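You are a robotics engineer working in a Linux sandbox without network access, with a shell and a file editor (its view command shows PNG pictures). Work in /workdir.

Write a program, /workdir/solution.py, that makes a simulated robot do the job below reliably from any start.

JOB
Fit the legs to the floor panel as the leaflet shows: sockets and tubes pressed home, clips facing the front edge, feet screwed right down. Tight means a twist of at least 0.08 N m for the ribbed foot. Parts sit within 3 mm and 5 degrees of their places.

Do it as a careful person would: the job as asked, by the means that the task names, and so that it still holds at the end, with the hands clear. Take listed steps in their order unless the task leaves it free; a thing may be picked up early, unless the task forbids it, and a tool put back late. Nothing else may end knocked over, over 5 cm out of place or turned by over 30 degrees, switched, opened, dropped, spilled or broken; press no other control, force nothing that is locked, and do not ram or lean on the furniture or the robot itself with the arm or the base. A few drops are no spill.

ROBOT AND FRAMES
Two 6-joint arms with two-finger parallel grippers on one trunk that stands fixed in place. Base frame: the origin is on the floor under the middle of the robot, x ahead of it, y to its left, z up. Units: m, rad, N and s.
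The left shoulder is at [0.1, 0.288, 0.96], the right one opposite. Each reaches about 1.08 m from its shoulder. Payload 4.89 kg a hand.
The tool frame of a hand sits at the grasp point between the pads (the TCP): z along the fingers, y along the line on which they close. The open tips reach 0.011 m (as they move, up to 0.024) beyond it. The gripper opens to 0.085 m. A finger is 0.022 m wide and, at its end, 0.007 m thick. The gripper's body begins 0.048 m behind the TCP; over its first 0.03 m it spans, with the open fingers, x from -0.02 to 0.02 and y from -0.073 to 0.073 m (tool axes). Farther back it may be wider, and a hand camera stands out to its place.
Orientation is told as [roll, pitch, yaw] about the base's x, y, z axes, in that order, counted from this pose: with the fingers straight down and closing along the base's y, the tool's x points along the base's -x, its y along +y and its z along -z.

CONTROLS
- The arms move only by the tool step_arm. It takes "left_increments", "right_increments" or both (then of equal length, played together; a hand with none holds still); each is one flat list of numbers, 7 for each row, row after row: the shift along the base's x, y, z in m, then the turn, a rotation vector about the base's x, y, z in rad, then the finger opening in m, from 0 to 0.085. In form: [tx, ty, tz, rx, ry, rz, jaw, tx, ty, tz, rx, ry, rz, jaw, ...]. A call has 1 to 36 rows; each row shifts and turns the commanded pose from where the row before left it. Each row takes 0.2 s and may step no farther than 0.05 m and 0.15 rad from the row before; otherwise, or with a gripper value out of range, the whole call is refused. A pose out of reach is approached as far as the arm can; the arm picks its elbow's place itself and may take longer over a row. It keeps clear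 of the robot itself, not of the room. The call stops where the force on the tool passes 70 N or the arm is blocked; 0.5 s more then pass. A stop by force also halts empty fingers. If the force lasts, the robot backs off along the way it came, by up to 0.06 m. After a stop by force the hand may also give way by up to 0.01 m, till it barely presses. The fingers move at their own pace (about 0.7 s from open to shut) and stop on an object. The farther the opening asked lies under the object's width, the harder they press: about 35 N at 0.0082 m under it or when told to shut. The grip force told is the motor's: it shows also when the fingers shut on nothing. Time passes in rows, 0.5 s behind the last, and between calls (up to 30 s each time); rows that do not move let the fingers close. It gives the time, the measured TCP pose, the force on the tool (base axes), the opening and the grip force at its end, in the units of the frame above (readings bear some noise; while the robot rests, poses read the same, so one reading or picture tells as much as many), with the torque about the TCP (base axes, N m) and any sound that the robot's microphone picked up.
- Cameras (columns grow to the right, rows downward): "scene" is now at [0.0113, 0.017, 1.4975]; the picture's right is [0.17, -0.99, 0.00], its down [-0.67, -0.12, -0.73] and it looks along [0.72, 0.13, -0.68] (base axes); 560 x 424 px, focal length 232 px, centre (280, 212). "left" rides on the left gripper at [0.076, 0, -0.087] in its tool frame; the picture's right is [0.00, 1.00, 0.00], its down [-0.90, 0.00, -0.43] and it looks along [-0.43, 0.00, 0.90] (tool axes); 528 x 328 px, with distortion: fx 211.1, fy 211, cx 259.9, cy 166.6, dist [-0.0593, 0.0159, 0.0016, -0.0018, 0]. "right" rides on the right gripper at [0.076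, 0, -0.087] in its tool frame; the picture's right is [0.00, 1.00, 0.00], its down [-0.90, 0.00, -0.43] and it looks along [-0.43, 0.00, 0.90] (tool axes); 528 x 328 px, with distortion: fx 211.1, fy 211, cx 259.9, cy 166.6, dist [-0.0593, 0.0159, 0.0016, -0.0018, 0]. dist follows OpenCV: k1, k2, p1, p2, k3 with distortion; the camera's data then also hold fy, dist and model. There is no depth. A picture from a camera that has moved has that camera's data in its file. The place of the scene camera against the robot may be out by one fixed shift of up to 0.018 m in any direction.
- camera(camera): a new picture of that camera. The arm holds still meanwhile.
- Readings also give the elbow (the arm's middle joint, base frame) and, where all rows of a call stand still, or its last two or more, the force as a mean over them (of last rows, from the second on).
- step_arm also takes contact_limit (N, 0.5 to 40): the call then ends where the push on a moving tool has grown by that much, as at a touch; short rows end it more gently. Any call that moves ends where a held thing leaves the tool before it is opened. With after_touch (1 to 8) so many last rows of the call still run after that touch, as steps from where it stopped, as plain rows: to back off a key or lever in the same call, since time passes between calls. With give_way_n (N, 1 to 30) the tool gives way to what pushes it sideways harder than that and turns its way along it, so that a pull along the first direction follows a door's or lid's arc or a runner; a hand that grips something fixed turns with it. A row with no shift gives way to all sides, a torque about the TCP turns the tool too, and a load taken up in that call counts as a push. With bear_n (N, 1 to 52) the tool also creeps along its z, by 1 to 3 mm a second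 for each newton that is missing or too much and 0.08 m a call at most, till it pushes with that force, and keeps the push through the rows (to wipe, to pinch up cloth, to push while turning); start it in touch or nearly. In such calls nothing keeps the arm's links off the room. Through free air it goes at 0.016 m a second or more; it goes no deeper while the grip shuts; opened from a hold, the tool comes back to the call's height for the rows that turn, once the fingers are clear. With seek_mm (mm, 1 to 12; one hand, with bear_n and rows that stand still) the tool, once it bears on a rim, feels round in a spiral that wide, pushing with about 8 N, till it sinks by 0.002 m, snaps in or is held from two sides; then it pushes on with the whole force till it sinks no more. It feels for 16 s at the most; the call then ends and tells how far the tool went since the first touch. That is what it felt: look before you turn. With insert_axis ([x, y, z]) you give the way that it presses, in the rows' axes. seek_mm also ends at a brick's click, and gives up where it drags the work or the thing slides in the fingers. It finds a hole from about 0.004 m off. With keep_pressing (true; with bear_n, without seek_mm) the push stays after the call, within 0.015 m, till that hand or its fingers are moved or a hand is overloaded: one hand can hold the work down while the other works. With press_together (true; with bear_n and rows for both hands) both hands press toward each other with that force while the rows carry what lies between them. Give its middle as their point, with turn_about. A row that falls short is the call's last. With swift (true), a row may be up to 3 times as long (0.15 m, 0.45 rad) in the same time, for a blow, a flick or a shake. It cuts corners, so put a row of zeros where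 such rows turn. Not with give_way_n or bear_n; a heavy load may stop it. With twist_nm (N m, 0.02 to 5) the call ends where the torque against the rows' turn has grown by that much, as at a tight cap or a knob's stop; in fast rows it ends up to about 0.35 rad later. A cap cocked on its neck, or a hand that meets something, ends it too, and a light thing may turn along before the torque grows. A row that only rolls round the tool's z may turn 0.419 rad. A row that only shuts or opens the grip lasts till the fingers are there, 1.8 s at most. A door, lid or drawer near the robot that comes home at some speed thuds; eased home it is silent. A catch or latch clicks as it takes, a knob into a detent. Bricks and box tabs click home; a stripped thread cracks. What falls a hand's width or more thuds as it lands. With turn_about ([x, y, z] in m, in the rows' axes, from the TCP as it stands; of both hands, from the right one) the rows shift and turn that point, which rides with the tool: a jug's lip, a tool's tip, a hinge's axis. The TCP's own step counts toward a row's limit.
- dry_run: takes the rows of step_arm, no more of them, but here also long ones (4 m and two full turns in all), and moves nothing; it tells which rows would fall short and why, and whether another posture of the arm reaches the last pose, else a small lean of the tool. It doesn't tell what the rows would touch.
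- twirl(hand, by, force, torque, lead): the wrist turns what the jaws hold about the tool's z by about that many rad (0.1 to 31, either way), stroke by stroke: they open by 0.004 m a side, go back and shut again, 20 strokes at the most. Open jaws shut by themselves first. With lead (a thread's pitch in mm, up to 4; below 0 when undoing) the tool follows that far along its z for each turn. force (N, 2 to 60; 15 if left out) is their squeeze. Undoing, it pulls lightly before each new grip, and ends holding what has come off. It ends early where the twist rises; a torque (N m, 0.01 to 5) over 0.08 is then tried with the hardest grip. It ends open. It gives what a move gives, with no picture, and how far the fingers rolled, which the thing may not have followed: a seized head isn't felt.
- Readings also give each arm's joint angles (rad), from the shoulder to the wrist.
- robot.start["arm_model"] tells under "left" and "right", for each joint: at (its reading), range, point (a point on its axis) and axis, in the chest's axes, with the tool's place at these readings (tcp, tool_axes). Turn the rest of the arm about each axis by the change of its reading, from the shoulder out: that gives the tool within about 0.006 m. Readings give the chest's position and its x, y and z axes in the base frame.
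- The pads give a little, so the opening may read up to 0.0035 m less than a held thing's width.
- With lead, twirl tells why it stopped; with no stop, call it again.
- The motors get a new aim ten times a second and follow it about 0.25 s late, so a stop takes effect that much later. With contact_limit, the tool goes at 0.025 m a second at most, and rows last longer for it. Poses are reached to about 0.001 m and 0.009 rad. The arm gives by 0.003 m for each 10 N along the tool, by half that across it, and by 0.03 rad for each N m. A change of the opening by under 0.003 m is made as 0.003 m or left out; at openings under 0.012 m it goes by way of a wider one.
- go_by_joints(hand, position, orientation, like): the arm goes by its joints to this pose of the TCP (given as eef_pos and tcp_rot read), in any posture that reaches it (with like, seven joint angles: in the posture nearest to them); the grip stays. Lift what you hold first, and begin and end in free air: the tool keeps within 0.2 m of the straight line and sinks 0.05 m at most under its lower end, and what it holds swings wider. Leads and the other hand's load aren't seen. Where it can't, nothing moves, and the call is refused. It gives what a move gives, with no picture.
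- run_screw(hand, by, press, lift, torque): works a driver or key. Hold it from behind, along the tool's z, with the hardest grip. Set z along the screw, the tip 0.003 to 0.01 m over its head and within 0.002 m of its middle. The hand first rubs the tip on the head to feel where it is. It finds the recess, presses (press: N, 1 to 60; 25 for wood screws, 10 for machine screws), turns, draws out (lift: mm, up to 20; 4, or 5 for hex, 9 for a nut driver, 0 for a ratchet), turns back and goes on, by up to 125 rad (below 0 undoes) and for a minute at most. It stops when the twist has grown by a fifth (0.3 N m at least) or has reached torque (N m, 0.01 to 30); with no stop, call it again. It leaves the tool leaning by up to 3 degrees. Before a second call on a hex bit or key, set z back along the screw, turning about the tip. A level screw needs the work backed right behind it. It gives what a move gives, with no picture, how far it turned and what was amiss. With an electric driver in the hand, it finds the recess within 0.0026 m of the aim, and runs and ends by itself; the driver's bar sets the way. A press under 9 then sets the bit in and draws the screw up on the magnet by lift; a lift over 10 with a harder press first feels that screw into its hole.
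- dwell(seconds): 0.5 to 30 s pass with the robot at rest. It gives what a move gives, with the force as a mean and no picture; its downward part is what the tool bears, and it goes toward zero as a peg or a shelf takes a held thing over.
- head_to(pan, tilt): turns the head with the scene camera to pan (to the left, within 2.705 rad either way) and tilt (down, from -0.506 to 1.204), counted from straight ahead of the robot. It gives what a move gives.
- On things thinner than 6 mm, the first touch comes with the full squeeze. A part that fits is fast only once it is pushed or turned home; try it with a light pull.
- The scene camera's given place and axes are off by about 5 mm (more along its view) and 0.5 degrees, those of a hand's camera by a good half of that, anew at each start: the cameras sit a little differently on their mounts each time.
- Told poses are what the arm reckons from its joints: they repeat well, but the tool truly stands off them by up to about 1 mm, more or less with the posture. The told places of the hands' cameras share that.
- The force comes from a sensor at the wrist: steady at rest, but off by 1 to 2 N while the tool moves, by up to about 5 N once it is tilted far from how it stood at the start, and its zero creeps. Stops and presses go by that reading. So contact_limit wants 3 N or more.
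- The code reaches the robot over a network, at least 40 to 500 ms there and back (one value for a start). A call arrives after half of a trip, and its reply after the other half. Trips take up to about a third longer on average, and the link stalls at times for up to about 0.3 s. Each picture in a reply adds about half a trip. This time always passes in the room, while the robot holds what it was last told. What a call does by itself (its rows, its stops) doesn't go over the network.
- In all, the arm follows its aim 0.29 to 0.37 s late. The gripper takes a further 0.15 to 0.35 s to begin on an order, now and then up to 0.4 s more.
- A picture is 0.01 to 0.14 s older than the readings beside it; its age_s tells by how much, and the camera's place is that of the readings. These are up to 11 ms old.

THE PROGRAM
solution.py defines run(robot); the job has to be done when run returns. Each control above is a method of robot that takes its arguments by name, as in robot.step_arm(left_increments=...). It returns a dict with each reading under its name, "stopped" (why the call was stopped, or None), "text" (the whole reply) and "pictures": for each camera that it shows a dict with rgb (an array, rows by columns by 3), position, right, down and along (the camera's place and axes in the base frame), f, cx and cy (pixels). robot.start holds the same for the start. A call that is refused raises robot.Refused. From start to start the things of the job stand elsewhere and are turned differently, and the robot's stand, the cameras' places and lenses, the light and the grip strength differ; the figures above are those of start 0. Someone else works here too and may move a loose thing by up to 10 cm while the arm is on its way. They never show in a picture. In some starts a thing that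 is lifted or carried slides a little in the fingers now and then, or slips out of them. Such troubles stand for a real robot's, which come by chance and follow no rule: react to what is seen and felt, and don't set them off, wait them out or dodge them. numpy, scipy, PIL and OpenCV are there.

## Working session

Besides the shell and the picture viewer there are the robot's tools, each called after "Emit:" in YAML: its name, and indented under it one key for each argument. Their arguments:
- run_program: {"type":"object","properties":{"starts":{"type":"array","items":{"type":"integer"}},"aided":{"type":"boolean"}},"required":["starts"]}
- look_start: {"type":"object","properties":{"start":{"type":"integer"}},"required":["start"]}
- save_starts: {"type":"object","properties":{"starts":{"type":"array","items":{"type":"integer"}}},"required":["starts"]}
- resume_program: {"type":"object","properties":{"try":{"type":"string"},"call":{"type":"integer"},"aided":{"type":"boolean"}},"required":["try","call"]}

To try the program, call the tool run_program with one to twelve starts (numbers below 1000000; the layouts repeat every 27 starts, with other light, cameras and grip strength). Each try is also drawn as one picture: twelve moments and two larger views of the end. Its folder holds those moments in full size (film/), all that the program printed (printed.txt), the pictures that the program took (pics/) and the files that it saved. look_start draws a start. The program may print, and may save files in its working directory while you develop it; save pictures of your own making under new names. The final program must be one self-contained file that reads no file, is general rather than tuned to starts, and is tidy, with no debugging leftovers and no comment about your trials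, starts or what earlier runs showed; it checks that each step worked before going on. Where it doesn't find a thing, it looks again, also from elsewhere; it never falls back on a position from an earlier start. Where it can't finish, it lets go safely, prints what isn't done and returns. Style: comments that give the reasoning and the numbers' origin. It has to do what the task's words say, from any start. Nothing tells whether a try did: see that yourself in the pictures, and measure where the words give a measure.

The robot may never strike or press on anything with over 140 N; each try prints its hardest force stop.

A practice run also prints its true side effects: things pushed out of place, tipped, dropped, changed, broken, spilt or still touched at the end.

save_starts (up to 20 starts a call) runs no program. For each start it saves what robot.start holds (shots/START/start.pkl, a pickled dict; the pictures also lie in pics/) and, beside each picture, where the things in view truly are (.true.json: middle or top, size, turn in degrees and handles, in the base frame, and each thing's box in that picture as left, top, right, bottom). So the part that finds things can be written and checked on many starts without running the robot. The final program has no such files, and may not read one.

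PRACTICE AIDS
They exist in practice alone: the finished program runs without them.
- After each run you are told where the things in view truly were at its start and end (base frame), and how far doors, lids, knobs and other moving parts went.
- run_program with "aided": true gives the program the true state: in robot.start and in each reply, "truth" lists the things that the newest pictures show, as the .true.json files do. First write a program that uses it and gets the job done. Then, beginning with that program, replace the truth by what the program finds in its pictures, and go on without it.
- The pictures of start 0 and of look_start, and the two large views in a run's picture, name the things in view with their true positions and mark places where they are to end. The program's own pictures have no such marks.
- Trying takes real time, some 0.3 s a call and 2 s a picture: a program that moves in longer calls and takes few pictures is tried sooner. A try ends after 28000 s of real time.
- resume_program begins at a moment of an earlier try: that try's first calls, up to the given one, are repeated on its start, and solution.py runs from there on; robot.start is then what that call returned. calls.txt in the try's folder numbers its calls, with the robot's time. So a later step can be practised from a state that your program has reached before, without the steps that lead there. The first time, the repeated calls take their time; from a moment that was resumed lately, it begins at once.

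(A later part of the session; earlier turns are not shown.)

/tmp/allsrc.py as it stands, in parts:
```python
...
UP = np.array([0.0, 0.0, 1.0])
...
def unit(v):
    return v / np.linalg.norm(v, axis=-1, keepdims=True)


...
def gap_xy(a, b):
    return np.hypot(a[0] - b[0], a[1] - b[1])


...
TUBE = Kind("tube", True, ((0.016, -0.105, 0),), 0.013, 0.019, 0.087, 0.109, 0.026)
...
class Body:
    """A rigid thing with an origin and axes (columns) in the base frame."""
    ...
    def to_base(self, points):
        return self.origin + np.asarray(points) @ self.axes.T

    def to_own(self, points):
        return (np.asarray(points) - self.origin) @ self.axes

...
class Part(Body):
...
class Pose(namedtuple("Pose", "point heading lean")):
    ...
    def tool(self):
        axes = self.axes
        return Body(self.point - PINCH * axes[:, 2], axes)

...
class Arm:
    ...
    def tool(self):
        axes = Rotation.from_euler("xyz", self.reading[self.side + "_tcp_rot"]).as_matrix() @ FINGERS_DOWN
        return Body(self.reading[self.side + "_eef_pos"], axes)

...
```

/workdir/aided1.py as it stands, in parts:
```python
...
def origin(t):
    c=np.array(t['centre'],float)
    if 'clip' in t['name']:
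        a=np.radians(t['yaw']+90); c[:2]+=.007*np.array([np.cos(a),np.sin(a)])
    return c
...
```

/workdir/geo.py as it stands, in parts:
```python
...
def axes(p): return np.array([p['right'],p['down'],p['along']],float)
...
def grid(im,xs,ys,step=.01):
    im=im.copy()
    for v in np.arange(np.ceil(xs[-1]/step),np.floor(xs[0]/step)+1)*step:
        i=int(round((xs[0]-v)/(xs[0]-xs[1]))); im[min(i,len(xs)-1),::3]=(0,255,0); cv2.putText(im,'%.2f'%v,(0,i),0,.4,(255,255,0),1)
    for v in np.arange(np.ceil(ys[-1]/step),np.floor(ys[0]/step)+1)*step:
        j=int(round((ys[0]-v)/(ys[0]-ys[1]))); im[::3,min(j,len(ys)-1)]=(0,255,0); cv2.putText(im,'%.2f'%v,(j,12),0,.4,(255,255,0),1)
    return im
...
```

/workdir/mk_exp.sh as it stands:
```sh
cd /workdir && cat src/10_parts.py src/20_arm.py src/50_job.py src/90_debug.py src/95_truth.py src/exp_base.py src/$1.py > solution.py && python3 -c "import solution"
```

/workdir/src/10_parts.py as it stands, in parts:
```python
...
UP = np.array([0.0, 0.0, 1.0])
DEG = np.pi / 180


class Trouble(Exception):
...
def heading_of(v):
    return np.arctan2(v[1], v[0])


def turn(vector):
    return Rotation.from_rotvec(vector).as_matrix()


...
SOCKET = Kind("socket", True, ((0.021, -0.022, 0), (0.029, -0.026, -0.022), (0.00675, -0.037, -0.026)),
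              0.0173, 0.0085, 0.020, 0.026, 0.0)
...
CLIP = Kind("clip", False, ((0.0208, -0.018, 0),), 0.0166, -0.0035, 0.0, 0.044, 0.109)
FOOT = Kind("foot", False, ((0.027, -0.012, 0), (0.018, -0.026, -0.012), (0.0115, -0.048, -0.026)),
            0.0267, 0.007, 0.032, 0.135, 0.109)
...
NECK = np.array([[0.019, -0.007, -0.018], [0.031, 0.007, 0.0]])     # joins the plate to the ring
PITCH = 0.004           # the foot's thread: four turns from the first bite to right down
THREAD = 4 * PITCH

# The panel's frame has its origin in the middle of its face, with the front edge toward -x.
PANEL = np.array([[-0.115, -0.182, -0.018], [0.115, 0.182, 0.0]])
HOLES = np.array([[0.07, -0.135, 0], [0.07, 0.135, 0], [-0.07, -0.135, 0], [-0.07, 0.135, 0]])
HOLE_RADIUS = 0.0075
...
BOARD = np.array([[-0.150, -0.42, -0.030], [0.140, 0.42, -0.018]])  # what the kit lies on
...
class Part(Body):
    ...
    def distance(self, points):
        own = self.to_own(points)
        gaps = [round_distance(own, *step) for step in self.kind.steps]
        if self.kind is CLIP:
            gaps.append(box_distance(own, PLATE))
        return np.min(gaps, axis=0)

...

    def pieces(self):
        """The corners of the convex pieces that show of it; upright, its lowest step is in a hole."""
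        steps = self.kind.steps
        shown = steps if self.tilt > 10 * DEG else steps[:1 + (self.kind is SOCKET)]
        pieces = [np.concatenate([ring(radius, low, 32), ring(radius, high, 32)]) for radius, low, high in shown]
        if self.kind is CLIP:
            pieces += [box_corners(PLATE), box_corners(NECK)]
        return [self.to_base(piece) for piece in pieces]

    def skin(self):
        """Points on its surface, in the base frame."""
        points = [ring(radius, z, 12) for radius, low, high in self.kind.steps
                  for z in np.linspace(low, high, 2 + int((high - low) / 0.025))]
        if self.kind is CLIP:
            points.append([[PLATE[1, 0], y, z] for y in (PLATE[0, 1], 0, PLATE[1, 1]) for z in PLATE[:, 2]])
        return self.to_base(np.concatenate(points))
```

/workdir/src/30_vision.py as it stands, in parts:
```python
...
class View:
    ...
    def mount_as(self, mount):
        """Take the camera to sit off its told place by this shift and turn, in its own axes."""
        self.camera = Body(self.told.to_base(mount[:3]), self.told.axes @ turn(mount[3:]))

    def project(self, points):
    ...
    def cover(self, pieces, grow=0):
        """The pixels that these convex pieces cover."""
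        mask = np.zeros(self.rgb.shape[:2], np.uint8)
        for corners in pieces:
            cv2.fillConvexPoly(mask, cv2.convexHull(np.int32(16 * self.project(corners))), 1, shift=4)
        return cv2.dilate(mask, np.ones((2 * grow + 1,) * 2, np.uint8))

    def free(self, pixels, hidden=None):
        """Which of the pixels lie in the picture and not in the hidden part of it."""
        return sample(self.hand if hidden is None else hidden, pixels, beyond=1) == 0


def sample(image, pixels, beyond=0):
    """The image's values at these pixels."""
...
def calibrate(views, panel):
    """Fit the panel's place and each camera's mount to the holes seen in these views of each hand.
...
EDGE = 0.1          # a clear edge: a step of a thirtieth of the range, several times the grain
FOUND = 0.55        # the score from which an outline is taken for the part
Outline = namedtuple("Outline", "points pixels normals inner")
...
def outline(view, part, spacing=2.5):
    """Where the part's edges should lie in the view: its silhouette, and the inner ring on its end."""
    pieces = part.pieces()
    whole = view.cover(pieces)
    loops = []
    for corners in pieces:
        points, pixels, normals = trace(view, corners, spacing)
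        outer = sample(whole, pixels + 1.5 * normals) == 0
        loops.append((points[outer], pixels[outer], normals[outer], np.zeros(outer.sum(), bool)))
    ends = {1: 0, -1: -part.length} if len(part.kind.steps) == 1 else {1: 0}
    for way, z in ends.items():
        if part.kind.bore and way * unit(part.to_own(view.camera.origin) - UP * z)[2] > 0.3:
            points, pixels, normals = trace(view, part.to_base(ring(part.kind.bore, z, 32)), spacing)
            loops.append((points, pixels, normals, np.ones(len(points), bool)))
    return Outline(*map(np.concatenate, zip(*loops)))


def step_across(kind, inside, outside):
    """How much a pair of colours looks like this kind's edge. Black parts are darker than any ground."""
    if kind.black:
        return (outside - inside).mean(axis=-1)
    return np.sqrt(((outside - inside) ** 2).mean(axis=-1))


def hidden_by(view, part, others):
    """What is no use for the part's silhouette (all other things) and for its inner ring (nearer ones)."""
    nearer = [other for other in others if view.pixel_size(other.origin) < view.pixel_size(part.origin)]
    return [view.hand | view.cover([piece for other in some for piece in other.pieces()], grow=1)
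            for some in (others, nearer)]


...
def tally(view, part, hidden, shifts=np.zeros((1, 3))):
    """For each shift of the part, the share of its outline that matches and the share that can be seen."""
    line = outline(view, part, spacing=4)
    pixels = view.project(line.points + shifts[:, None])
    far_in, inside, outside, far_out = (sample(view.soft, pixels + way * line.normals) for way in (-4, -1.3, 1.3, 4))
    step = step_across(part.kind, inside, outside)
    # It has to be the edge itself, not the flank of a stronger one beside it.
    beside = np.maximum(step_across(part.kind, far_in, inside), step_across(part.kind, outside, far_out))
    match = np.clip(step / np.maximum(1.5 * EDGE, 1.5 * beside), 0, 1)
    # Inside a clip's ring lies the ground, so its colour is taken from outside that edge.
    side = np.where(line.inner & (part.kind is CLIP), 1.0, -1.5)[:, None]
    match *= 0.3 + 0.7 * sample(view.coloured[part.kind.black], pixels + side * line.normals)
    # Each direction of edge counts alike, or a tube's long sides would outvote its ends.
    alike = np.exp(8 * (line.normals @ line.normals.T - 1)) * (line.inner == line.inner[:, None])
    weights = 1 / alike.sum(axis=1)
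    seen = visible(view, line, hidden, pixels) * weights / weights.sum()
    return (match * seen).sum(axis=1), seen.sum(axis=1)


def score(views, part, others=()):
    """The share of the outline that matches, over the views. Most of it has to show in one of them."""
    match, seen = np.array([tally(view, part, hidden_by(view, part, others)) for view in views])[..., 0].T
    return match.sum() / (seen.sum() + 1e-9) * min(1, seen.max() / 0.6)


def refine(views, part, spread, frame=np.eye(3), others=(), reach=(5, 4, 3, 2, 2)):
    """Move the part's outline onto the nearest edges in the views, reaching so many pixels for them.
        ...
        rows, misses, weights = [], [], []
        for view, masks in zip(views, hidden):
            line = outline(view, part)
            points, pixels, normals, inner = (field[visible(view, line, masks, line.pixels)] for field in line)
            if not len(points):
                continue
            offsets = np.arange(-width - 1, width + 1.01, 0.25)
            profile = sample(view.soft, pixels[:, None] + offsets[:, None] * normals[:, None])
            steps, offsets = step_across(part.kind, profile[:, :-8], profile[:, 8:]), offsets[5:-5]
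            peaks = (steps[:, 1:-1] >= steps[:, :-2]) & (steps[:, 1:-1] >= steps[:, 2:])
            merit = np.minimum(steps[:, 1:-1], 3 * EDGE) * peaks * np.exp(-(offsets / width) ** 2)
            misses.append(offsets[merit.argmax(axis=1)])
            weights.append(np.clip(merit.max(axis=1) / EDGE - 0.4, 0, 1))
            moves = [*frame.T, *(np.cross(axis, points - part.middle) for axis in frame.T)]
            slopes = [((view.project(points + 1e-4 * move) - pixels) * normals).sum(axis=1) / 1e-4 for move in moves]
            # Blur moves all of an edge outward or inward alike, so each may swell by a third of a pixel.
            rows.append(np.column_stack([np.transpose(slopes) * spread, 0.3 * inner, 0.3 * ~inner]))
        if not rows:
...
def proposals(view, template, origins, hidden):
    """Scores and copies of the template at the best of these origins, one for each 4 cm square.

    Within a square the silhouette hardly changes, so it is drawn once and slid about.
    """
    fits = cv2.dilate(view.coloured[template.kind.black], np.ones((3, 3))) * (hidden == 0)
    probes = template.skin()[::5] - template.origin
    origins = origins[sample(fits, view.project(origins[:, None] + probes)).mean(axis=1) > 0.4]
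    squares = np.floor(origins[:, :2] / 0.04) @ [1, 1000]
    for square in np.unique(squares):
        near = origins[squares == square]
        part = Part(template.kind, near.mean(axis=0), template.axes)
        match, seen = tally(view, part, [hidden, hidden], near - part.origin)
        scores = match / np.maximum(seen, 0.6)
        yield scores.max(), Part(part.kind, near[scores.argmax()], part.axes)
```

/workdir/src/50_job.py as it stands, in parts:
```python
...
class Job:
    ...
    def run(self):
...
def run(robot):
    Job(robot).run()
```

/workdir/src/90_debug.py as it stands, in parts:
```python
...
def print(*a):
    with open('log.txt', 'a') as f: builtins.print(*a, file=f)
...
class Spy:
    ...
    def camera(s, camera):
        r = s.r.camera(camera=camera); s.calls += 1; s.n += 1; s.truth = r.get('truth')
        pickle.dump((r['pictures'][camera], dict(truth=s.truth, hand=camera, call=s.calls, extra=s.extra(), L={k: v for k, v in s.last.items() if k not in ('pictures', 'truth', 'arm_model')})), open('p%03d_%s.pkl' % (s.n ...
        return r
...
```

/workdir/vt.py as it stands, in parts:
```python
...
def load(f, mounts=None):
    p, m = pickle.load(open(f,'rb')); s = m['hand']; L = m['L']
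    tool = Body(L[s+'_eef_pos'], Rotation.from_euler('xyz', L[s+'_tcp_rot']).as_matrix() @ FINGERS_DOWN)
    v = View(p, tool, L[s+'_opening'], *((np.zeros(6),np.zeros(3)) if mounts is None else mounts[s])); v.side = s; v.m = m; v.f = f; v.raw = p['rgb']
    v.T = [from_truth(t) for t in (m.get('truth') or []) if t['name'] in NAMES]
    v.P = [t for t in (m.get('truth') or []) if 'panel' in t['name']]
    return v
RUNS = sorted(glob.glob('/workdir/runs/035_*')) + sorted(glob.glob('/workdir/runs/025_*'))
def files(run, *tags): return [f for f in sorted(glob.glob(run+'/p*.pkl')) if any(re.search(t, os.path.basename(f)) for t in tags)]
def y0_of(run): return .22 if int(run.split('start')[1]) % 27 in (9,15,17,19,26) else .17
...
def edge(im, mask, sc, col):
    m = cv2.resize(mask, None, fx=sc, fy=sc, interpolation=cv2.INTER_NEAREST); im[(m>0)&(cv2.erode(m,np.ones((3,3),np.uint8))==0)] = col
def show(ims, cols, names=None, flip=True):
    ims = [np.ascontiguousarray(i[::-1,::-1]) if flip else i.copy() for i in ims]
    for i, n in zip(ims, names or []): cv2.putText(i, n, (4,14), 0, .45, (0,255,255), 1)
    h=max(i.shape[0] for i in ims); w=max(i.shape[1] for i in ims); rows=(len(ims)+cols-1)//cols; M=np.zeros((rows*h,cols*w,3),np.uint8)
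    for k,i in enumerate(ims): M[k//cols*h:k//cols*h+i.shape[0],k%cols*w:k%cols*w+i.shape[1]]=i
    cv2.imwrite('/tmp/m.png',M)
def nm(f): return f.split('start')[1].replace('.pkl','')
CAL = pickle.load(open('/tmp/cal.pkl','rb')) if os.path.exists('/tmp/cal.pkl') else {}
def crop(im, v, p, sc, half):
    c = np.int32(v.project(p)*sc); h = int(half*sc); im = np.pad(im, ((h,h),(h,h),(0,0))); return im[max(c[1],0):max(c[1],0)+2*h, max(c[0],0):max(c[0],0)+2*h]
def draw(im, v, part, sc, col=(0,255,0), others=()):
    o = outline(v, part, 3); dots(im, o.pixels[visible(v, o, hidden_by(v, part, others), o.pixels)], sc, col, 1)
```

```bash
cd /workdir; cat > /tmp/t9.py <<'EOF'
from vt import *
np.set_printoptions(suppress=True, linewidth=200, precision=3)
st=pickle.load(open('shots/0/start.pkl','rb'))
class Rb: start=st
a=Arm(Rb,'left'); print(a.base,a.span,a.wrist_aside,a.wrist_ahead,a.hand_length)
m=st['arm_model']['left']; print(np.array(m['point'])); print(np.array(m['axis'])); print(m['tcp'], m['range'])
# band
R=RUNS[2]; prof=[]
for f in files(R,'tube_held'):
    v=load(f,CAL[R][2]); k,o,A=v.m['extra'][v.side]; p=Part(TUBE,v.tool.to_base(o),v.tool.axes@A)
    p=refine([v],p,[.002,.002,.002,0.005,0.005,0]); e=unit(p.to_own(v.camera.origin)*[1,1,0])
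    zs=-np.arange(0,.03,.001); prof.append(sample(v.rgb,v.project(p.to_base(e*.016+zs[:,None]*UP)))[:,1])
print(np.array(prof).round())
# calibration from subsets
np.set_printoptions(precision=2)
for name,sel in (('high',[0,1,2,3,4]),('high+lean',[0,1,2,3,4,6])):
  D=[]
  for R in RUNS:
    V=[load(f) for f in files(R,'survey','cal')]
    W=[[v for v in V if v.side==s] for s in ('left','right')]
    panel,m=calibrate([[w[i] for i in sel] for w in W],Body(*CAL[R][:2]))
    for i,s in enumerate(('left','right')):
        v=W[i][2]; pts=v.tool.to_base([[0,0,.012],[0,0,.1]]); v.mount_as(CAL[R][2][s][0]); own=v.camera.to_own(pts); v.mount_as(m[i])
        D.append([*((v.camera.to_base(own)-pts)*1000).ravel(),(panel.origin[2]-.77)*1000])
  D=np.array(D); print(name,'mean',D.mean(0),'sd',D.std(0),'max',abs(D).max(0))
# ortho of the bench
R=RUNS[2]; V=[load(f,CAL[R][2]) for f in files(R,'survey')]
xs=np.arange(1.2,.4,-.002); ys=np.arange(1.0,-.6,-.002); X,Y=np.meshgrid(xs,ys,indexing='ij'); P=np.stack([X,Y,X*0+.74],-1)
im=np.where((Y>.17)[...,None],sample(V[2].rgb,V[2].project(P)),sample(V[0].rgb,V[0].project(P)))[...,::-1].astype(np.uint8).copy()
import geo; cv2.imwrite('/tmp/m.png',cv2.resize(geo.grid(im,xs,ys,.1),None,fx=1.6,fy=1.6))
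EOF
./py /tmp/t9.py
```

```text
[0.06 0.42 0.96] 0.8169437001860509 -0.13396746 0.10000267888892303 0.24200001186304942
[[0.06  0.42  0.   ]
 [0.1   0.288 0.   ]
 [0.1   0.288 0.   ]
 [0.079 0.418 0.425]
 [0.452 0.53  0.38 ]
 [0.489 0.409 0.38 ]
 [0.585 0.438 0.28 ]]
[[ 0.     0.    -1.   ]
 [-0.288  0.958  0.   ]
 [ 0.     0.     0.   ]
 [-0.288  0.958  0.   ]
 [ 0.288 -0.958  0.   ]
 [ 0.958  0.288  0.   ]
 [-0.     0.     1.   ]]
[0.5845, 0.4376, 0.1384] [[-2.96706, 2.96706], [-1.65806, 1.95477], [0.0, 0.0], [0.03491, 2.86234], [-1.15192, 4.76475], [-2.96706, 2.96706], [-3.05433, 3.05433]]
[[99. 35. 28. 27. 26. 27. 27. 29. 55. 77. 79. 79. 80. 81. 71. 42. 30. 29. 29. 29. 30. 29. 29. 29. 28. 29. 29. 30. 30. 29.]
 [63. 24. 24. 25. 25. 24. 23. 32. 54. 65. 64. 64. 65. 61. 44. 27. 24. 25. 26. 26. 27. 27. 28. 28. 28. 29. 29. 29. 30. 32.]
 [77. 33. 26. 27. 27. 27. 26. 37. 74. 88. 84. 84. 84. 85. 72. 44. 30. 28. 28. 28. 29. 30. 30. 30. 30. 30. 31. 31. 31. 31.]
 [41. 17. 19. 20. 21. 20. 20. 27. 46. 59. 61. 60. 60. 56. 41. 25. 21. 21. 22. 23. 24. 23. 22. 22. 22. 23. 24. 25. 25. 24.]]
high mean [-0.11  0.23  0.01 -0.08  0.19  0.01 -0.6 ] sd [0.35 0.19 1.69 0.23 0.15 1.69 1.87] max [1.15 0.71 3.62 0.75 0.59 3.61 3.8 ]
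high+lean mean [-0.08  0.16 -0.17 -0.05  0.13 -0.17 -0.65] sd [0.29 0.26 0.43 0.2  0.22 0.43 0.71] max [0.92 0.77 1.52 0.61 0.67 1.52 2.15]
```

View /tmp/m.png

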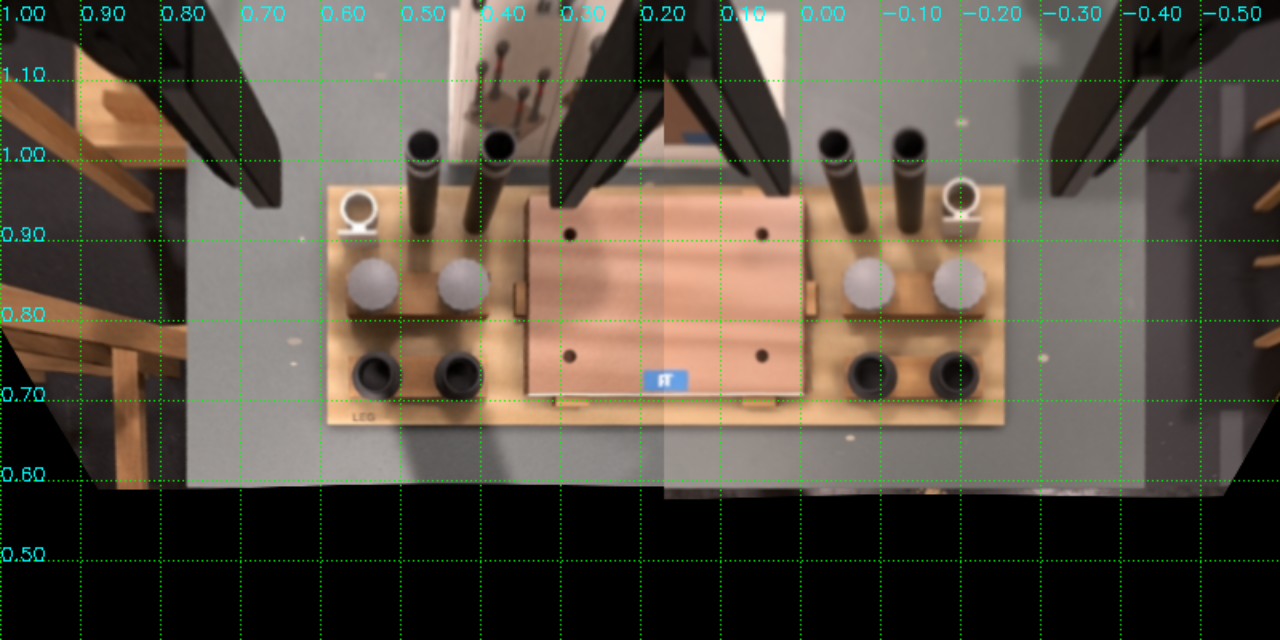

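```bash
cd /workdir; python3 - <<'EOF'
s=open('src/30_vision.py').read()
s+='''

def band_up(views, part):
    """The part, or a tube turned end for end if its grey band shows better that way."""
    if part.kind is not TUBE:
        return part

    def band(tube):
        steps = []
        for view in views:
            facing = TUBE.steps[0][0] * unit(tube.to_own(view.camera.origin) * [1, 1, 0])
            pixels = view.project(tube.to_base([facing - UP * depth for depth in (0.003, BAND, 2 * BAND)]))
            if view.free(pixels).all():
                steps.append(sample(view.log, pixels)[:, 1] @ [-0.5, 1, -0.5])
        return np.median(steps) if steps else 0.1

    return max(part, part.moved(0, np.pi * part.axes[:, 1]), key=band)


def find_parts(views, layouts, known, count):
    """Up to so many parts that are not among the known ones, best first.

    The layouts are pairs of a template and the origins at which it may be.
    """
    guesses = []
    for view in views:
        hidden = view.hand | view.cover([piece for part in known for piece in part.pieces()], grow=1)
        guesses += [guess for layout in layouts for guess in proposals(view, *layout, hidden)]
    guesses = [part for merit, part in sorted(guesses, key=lambda guess: -guess[0]) if merit > 0.4]
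    found = []
    while len(found) < count:
        others = known + found
        guesses = [part for part in guesses if not any(part.overlaps(other) for other in others)]
        likely = sorted(guesses[:80], key=lambda part: -score(views, part, others))[:8]
        fitted = [refine(views, part, part.freedom(), part.frame(), others) for part in likely]
        best = max(fitted, key=lambda part: score(views, part, others), default=None)
        find_parts.info.append(0 if best is None else score(views, best, others))
        if best is None or score(views, best, others) < FOUND:
            break
        found.append(band_up(views, best))
    return found
find_parts.info = []


def follow(view, part, turns, shifts, spread, frame, others):
    """Find the part again, where it was or turned and shifted by one of these. None if it is gone."""
    hidden, guesses = hidden_by(view, part, others), []
    for rotation in turns:
        turned = part.moved(0, rotation)
        match, seen = tally(view, turned, hidden, shifts)
        scores = match / np.maximum(seen, SHOWN)
        guesses.append((scores.max(), turned.moved(shifts[scores.argmax()])))
    stayed, moved = (refine([view], guess, spread, frame, others)
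                     for guess in (part, max(guesses, key=lambda guess: guess[0])[1]))
    best = moved if score([view], moved, others) > score([view], stayed, others) + 0.05 else stayed
    follow.info = (score([view], stayed, others), score([view], moved, others), tally(view, best, hidden)[1][0])
    return best if score([view], best, others) >= FOUND else None
'''
s=s.replace("FOUND = 0.55 ","SHOWN = 0.5         # the share of an outline that has to be in view\nFOUND = 0.55 ")
s=s.replace("seen.max() / 0.6","seen.max() / SHOWN").replace("np.maximum(seen, 0.6)","np.maximum(seen, SHOWN)")
open('src/30_vision.py','w').write(s)

s=open('src/10_parts.py').read()
s=s.replace('''PITCH = 0.004 ''','''BAND = 0.011            # how far under a tube's upper rim its grey band lies
PITCH = 0.004 ''')
s=s.replace('''    def pieces(self):''','''    def overlaps(self, other):
        if np.linalg.norm(self.middle - other.middle) > 0.11:
            return False
        return other.distance(np.vstack([self.skin(), self.middle])).min() < -0.004

    def frame(self):
        """Level axes with x toward its heading, or toward where its top points if it has fallen."""
        return turn(UP * (heading_of(self.axes[:, 2]) if self.tilt > UPRIGHT else self.heading))

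    def freedom(self):
        """How far it may be off, along and about those axes, from a guess at how it stands or lies."""
        if self.tilt > UPRIGHT:
            return [0.005, 0.005, 0.004, 0.15, 0.1, 0.15]
        return [0.004, 0.004, 0.0004, 0, 0, 0.15 * (self.kind is CLIP)]

    def pieces(self):''')
s=s.replace("self.tilt > 10 * DEG","self.tilt > UPRIGHT")
s=s.replace("DEG = np.pi / 180\n","DEG = np.pi / 180\nUPRIGHT = 6 * DEG\n")
s=s.replace('''

# The panel's frame''','''

# How else each kind can come to rest on level ground: (roll, pitch) in degrees, from its shape.
RESTS = {SOCKET: ((0, 26), (0, 110), (0, 180)), TUBE: ((0, 90),), FOOT: ((0, 0), (0, 67), (0, 180)),
         CLIP: ((0, 0), (0, 90), (0, 169), (90, 0), (-90, 0))}

# The panel's frame''')
s=s.replace("TUBE: ((0, 90),)","TUBE: ((0, 0), (0, 90))")
open('src/10_parts.py','w').write(s)
EOF
cat >> vt.py <<'EOF'
def ground(panel, xy):
    own = np.column_stack([xy, np.zeros(len(xy))]); z = np.full(len(xy), BOARD[0,2])
    for box in (BOARD, PANEL): z[((xy > box[0,:2]) & (xy < box[1,:2])).all(1)] = box[1,2]
    return z
def layouts(panel, kind, box, fallen):
    xy = np.array(list(product(np.arange(box[0], box[1], .003), np.arange(box[2], box[3], .003)))); out = []
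    for roll, pitch in (RESTS[kind] if fallen else [(0,0)]):
        for h in range(0, 360 if kind is CLIP or pitch % 180 else 1, 15):
            if kind is TUBE and h >= 180: continue
            t = Part(kind, [0,0,0], Rotation.from_euler('xyz', [roll, pitch, h], degrees=True).as_matrix())
            z = ground(panel, xy) - t.skin()[:,2].min() if fallen else np.full(len(xy), kind.stock)
            out.append((t, panel.to_base(np.column_stack([xy, z]))))
    return out
EOF
cat > /tmp/t10.py <<'EOF'
from vt import *
import time
np.set_printoptions(suppress=True, linewidth=200, precision=2)
for R in RUNS:
  off=CAL[R][0]-[.82,y0_of(R),.77]; panel=Body(*CAL[R][:2])
  V=[load(f,CAL[R][2]) for f in files(R,'survey')]
  T=[p.moved(off) for v in V for p in v.T]
  t0=time.time(); line=R[-8:]; known=[]
  for K,n in ((SOCKET,4),(FOOT,4),(TUBE,4),(CLIP,2)):
    find_parts.info=[]
    f=find_parts(V,layouts(panel,K,(-.16,.16,-.44,.44),False),known,n+1); known+=f[:n]
    e=[min(np.linalg.norm(p.middle-t.middle) for t in T if t.kind is K)*1000 for p in f]
    line+=' | %s %s e%.1f'%(K.name,np.array(find_parts.info),max(e[:n]))
    if any(p.tilt>.1 for p in f): line+=' TILT'
  print(line,'%.1fs'%(time.time()-t0))
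EOF
./py /tmp/t10.py
```

```text
_start10 | socket [0.96 0.96 0.97 0.97 0.97] e0.3 | foot [0.92 0.99 0.99 0.99 0.99] e0.9 | tube [0.86 0.82 0.82 0.82 0.46] e0.7 | clip [0.66 0.65 0.49] e0.6 36.2s
_start11 | socket [0.94 0.93 0.93 0.92 0.92] e0.4 | foot [0.93 0.97 0.99 0.99 0.99] e0.3 | tube [0.89 0.85 0.8  0.79 0.43] e1.2 | clip [0.72 0.63 0.49] e0.9 35.4s
_start12 | socket [0.97 0.98 0.99 0.99 0.99] e0.5 | foot [0.9  0.99 0.9  0.97 0.97] e0.9 | tube [0.87 0.85 0.84 0.83 0.49] e0.8 | clip [0.66 0.65 0.47] e0.8 33.2s
_start13 | socket [0.96 0.98 0.98 0.98 0.98] e0.7 | foot [0.93 0.98 0.97 0.97 0.97] e0.9 | tube [0.83 0.81 0.8  0.78 0.46] e0.7 | clip [0.62 0.61 0.49] e0.3 34.9s
_start14 | socket [0.96 0.95 0.95 0.95 0.95] e0.2 | foot [0.92 0.97 0.98 0.9  0.99] e0.8 | tube [0.87 0.86 0.85 0.84 0.48] e0.8 | clip [0.67 0.63 0.49] e0.7 36.3s
_start15 | socket [0.97 0.98 0.98 0.98 0.98] e0.2 | foot [0.93 1.   1.   1.   1.  ] e0.4 | tube [0.87 0.85 0.79 0.79 0.48] e0.9 | clip [0.65 0.63 0.51] e0.6 35.2s
_start16 | socket [0.94 0.93 0.93 0.89 0.93] e0.4 | foot [0.92 0.96 0.97 0.97 0.97] e0.4 | tube [0.86 0.84 0.84 0.79 0.42] e1.1 | clip [0.66 0.62 0.49] e0.5 35.8s
5_start7 | socket [0.96 0.97 0.97 0.97 0.97] e1.4 | foot [0.93 0.97 0.91 0.98 0.9 ] e1.4 | tube [0.86 0.86 0.8  0.48] e1.3 | clip [0.67 0.66 0.49] e1.1 34.5s
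5_start3 | socket [0.97 0.97 0.95 0.95 0.94] e0.4 | foot [0.92 0.99 0.99 0.99 0.99] e0.4 | tube [0.9  0.9  0.88 0.83 0.45] e0.8 | clip [0.69 0.66 0.44] e0.7 49.2s
5_start4 | socket [0.96 0.98 0.98 0.98 0.98] e0.2 | foot [0.93 0.97 0.98 0.98 0.98] e0.2 | tube [0.84 0.76 0.75 0.75 0.47] e1.1 | clip [0.62 0.59 0.47] e4.6 42.0s
5_start5 | socket [0.96 0.96 0.96 0.98 0.93] e0.3 | foot [0.93 0.99 0.99 0.99 0.99] e0.3 | tube [0.86 0.83 0.83 0.82 0.44] e1.2 | clip [0.67 0.66 0.46] e0.9 39.2s
5_start9 | socket [0.96 0.97 0.93 0.96 0.93] e0.6 | foot [0.94 0.99 0.99 0.99 0.91] e0.5 | tube [0.86 0.85 0.85 0.84 0.44] e1.3 | clip [0.68 0.66 0.47] e1.2 34.2s
```

```bash
cd /workdir; cat > /tmp/t11.py <<'EOF'
from vt import *
ims=[];N=[]
for R in (RUNS[3],RUNS[9],RUNS[7]):
  off=CAL[R][0]-[.82,y0_of(R),.77]
  for f in files(R,'survey','clip_near')[:5]:
    v=load(f,CAL[R][2]); p=min([p for p in v.T if p.kind is CLIP],key=lambda p:gap_xy(p.origin,v.tool.origin)).moved(off)
    oth=[q.moved(off) for q in v.T if q.kind is not CLIP]
    q=refine([v],p,p.freedom(),others=oth)
    sc=4.5 if 'near' in f else 8
    im=cv2.resize(np.uint8(np.clip(v.rgb[...,::-1]*1.3,0,255)),None,fx=sc,fy=sc,interpolation=cv2.INTER_CUBIC); draw(im,v,q,sc,others=oth); ims.append(crop(im,v,p.middle,sc,155/sc)); N.append(nm(f)+' %.2f %s'%(score([v],q,oth),p.t['tilt']))
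show(ims,5,N)
EOF
./py /tmp/t11.py
```

```text
Traceback (most recent call last):
  File "/tmp/t11.py", line 10, in <module>
    im=cv2.resize(np.uint8(np.clip(v.rgb[...,::-1]*1.3,0,255)),None,fx=sc,fy=sc,interpolation=cv2.INTER_CUBIC); draw(im,v,q,sc,others=oth); ims.append(crop(im,v,p.middle,sc,155/sc)); N.append(nm(f)+' %.2f %s'%(score([v],q,oth),p.t['tilt']))
                                                                                                                                                                                                                                   ^^^
AttributeError: 'Part' object has no attribute 't'
```

View /tmp/m.png

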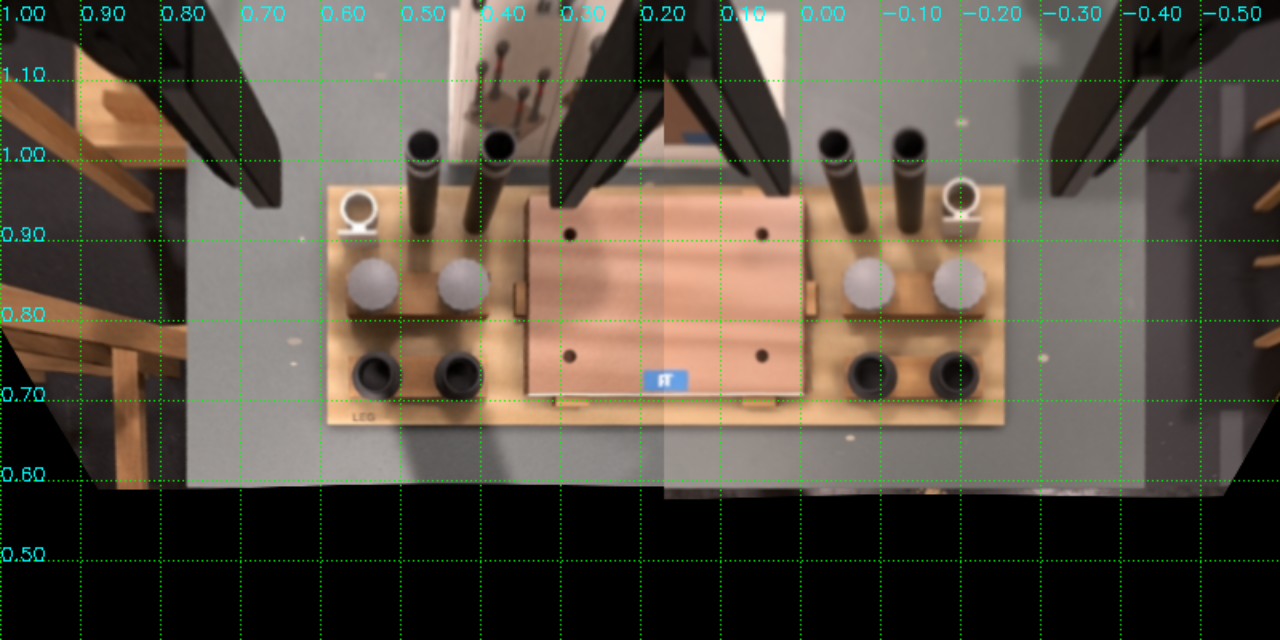

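```bash
cd /workdir; sed -i "s/+' %.2f %s'%(score(\[v\],q,oth),p.t\['tilt'\])/+' %.2f'%score([v],q,oth)/" /tmp/t11.py; ./py /tmp/t11.py
```

```text
(no output)
```

View /tmp/m.png

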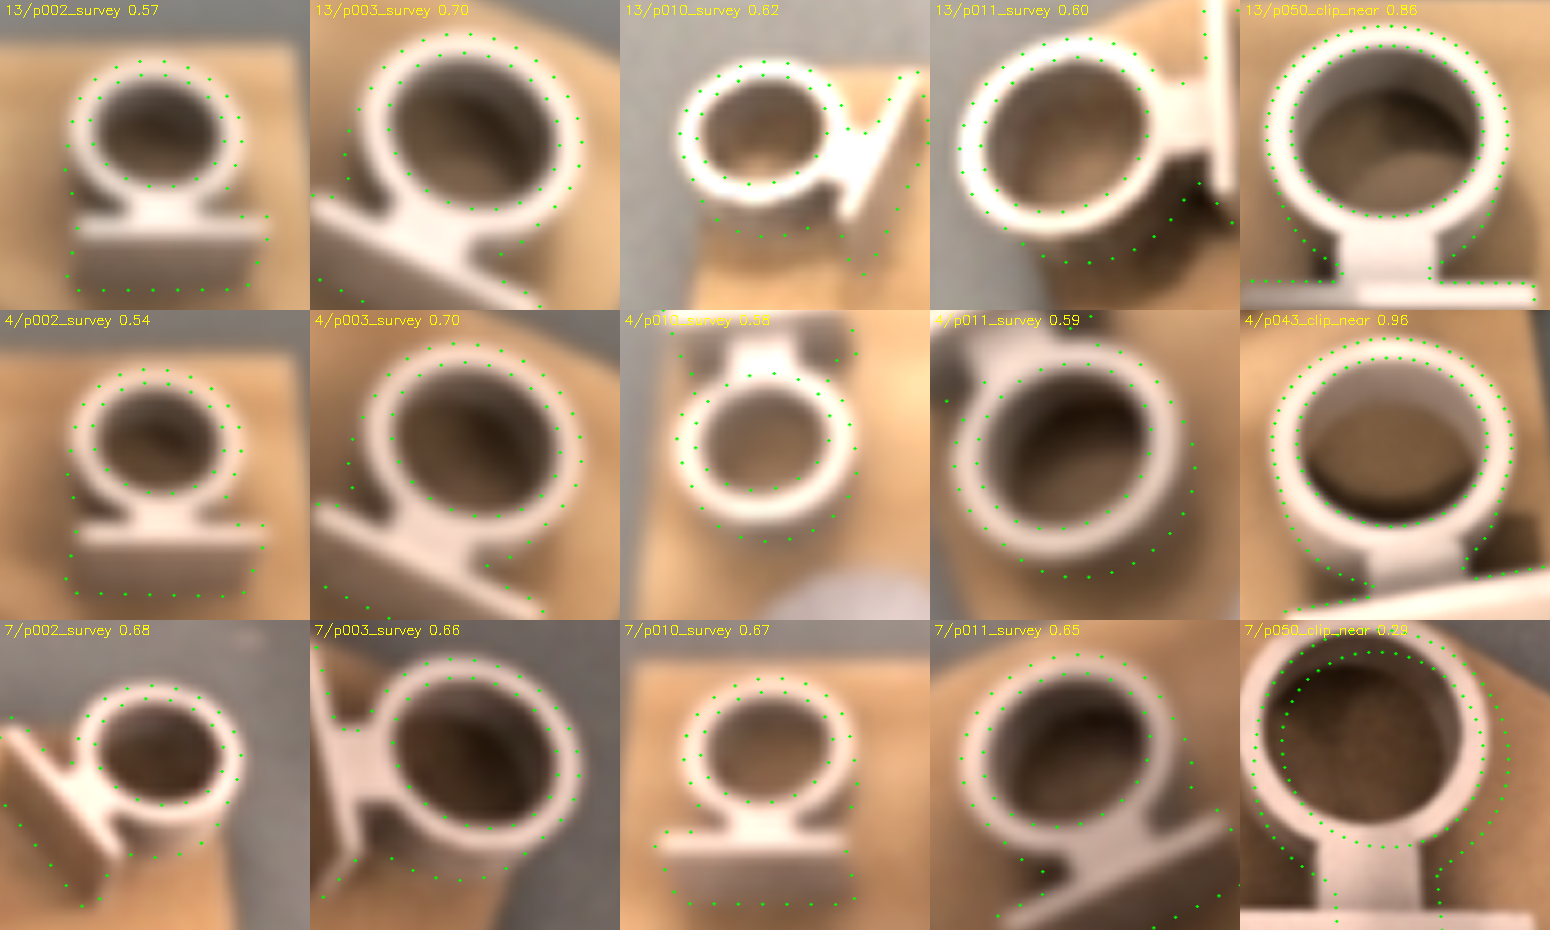

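```bash
cd /workdir; python3 - <<'EOF'
s=open('src/30_vision.py').read()
s=s.replace('''    pieces = part.pieces()
    whole = view.cover(pieces)
''','''    pieces = part.pieces()
    if part.kind is CLIP and part.tilt < UPRIGHT:
        # A clip's upright walls fade into their own shadow. Its top faces stand out.
        pieces = [corners[(own := part.to_own(corners)[:, 2]) > own.mean()] for corners in pieces]
    whole = view.cover(pieces)
''')
s=s.replace('''def step_across(kind, inside, outside):
    """How much a pair of colours looks like this kind's edge. Black parts are darker than any ground."""
    if kind.black:
        return (outside - inside).mean(axis=-1)
    return np.sqrt(((outside - inside) ** 2).mean(axis=-1))
''','''def edge_sense(kind, step):
    """The change of colour to expect across the kind's edge: from dark to light for the black ones."""
    return np.full(3, 1 / 3) if kind.black else unit(step + 1e-6) / np.sqrt(3)
''')
s=s.replace('''    far_in, inside, outside, far_out = (sample(view.soft, pixels + way * line.normals) for way in (-4, -1.3, 1.3, 4))
    step = step_across(part.kind, inside, outside)
    # It has to be the edge itself, not the flank of a stronger one beside it.
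    beside = np.maximum(step_across(part.kind, far_in, inside), step_across(part.kind, outside, far_out))
    match = np.clip(step / np.maximum(1.5 * EDGE, 1.5 * beside), 0, 1)
''','''    steps = np.diff([sample(view.soft, pixels + way * line.normals) for way in (-4, -1.3, 1.3, 4)], axis=0)
    within, across, without = (steps * edge_sense(part.kind, steps[1])).sum(axis=-1)
    # It has to be the edge itself, not the flank of a stronger one beside it.
    match = np.clip(across / (1.5 * np.maximum(EDGE, np.maximum(within, without))), 0, 1)
''')
s=s.replace('''            steps, offsets = step_across(part.kind, profile[:, :-8], profile[:, 8:]), offsets[5:-5]
''','''            steps, offsets = profile[:, 8:] - profile[:, :-8], offsets[5:-5]
            steps = (steps * edge_sense(part.kind, steps)).sum(axis=-1)
''')
s=s.replace('''    probes = template.skin()[::5] - template.origin
    origins = origins[sample(fits, view.project(origins[:, None] + probes)).mean(axis=1) > 0.4]
''','''    probes = template.skin()[::5] - template.origin
    origins = origins[unit(view.camera.to_own(origins))[:, 2] > 0.8]   # well inside the picture
    origins = origins[sample(fits, view.project(origins[:, None] + probes)).mean(axis=1) > 0.4]
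''')
open('src/30_vision.py','w').write(s)
s=open('src/10_parts.py').read()
s=s.replace('''        if np.linalg.norm(self.middle - other.middle) > 0.11:
            return False
        return other.distance(np.vstack([self.skin(), self.middle])).min() < -0.004
''','''        apart = np.linalg.norm(self.middle - other.middle)
        return apart < 0.02 or apart < 0.11 and other.distance(self.skin()).min() < -0.004
''')
open('src/10_parts.py','w').write(s)
EOF
sed -i 's/^for R in RUNS:/for R in RUNS[3::2]:/' /tmp/t10.py; ./py /tmp/t10.py; ./py /tmp/t5.py | grep -A4 clip; cat > /tmp/p.py <<'EOF'
import cProfile,pstats
s=open('/tmp/t10.py').read().replace('RUNS[3::2]','RUNS[:1]')
cProfile.run(s,'/tmp/prof'); pstats.Stats('/tmp/prof').sort_stats('cumtime').print_stats(18)
EOF
./py /tmp/p.py | tail -24 | cut -c1-120
```

```text
_start13 | socket [0.96 0.9  0.88 0.85 0.44] e0.7 | foot [0.94 0.91 0.91 0.9  0.48] e0.6 | tube [0.83 0.81 0.8  0.78 0.34] e0.7 | clip [0.98 0.93 0.41] e0.3 22.4s
_start15 | socket [0.97 0.95 0.89 0.65 0.46] e0.6 | foot [0.93 0.91 0.89 0.89 0.49] e0.5 | tube [0.87 0.85 0.79 0.79 0.32] e0.9 | clip [0.98 0.96 0.45] e0.3 22.8s
5_start7 | socket [0.96 0.92 0.9  0.81 0.44] e1.4 | foot [0.94 0.93 0.92 0.92 0.52] e1.2 | tube [0.86 0.86 0.8  0.31] e1.3 | clip [0.97 0.97 0.5 ] e0.5 21.5s
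5_start4 | socket [0.96 0.91 0.87 0.83 0.45] e0.5 | foot [0.94 0.92 0.92 0.89 0.46] e0.7 | tube [0.84 0.76 0.75 0.75 0.35] e1.1 | clip [0.95 0.89 0.49] e0.4 22.1s
5_start9 | socket [0.96 0.93 0.93 0.73 0.45] e0.6 | foot [0.95 0.93 0.91 0.9  0.49] e0.7 | tube [0.86 0.85 0.85 0.84 0.38] e1.3 | clip [0.99 0.96 0.48] e0.6 22.7s
   Ordered by: cumulative time
   List reduced from 2545 to 18 due to restriction <18>

   ncalls  tottime  percall  cumtime  percall filename:lineno(function)
    516/1    0.005    0.000   30.418   30.418 {built-in method builtins.exec}
        4    0.010    0.003   29.873    7.468 allsrc:712(find_parts)
     7390    0.999    0.000   13.717    0.002 allsrc:615(tally)
      823    0.020    0.000   12.636    0.015 allsrc:633(score)
    10270    0.606    0.000   11.941    0.001 allsrc:579(outline)
     4206    0.339    0.000   10.281    0.002 allsrc:677(proposals)
    18308    0.011    0.000   10.182    0.001 {built-in method builtins.sorted}
      643    0.001    0.000   10.171    0.016 allsrc:726(<lambda>)
     3868    0.184    0.000    8.990    0.002 allsrc:604(hidden_by)
   157041    4.334    0.000    8.836    0.000 allsrc:407(project)
    32351    1.429    0.000    7.343    0.000 allsrc:565(trace)
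    18026    0.431    0.000    6.718    0.000 allsrc:428(cover)
      144    0.365    0.003    6.367    0.044 allsrc:639(refine)
    64528    0.340    0.000    4.395    0.000 allsrc:168(pieces)
   198642    1.567    0.000    3.277    0.000 allsrc:94(ring)
    99186    0.654    0.000    2.696    0.000 allsrc:440(sample)
   471123    0.594    0.000    2.006    0.000 allsrc:410(<genexpr>)

Traceback (most recent call last):
  File "/tmp/t5.py", line 12, in <module>
    q,sh=refine([v],p,[.002,.0015,.002,0.005,0.03,.1*(k=='clip')],fr,others=oth)
    ^^^^
TypeError: cannot unpack non-iterable Part object
```

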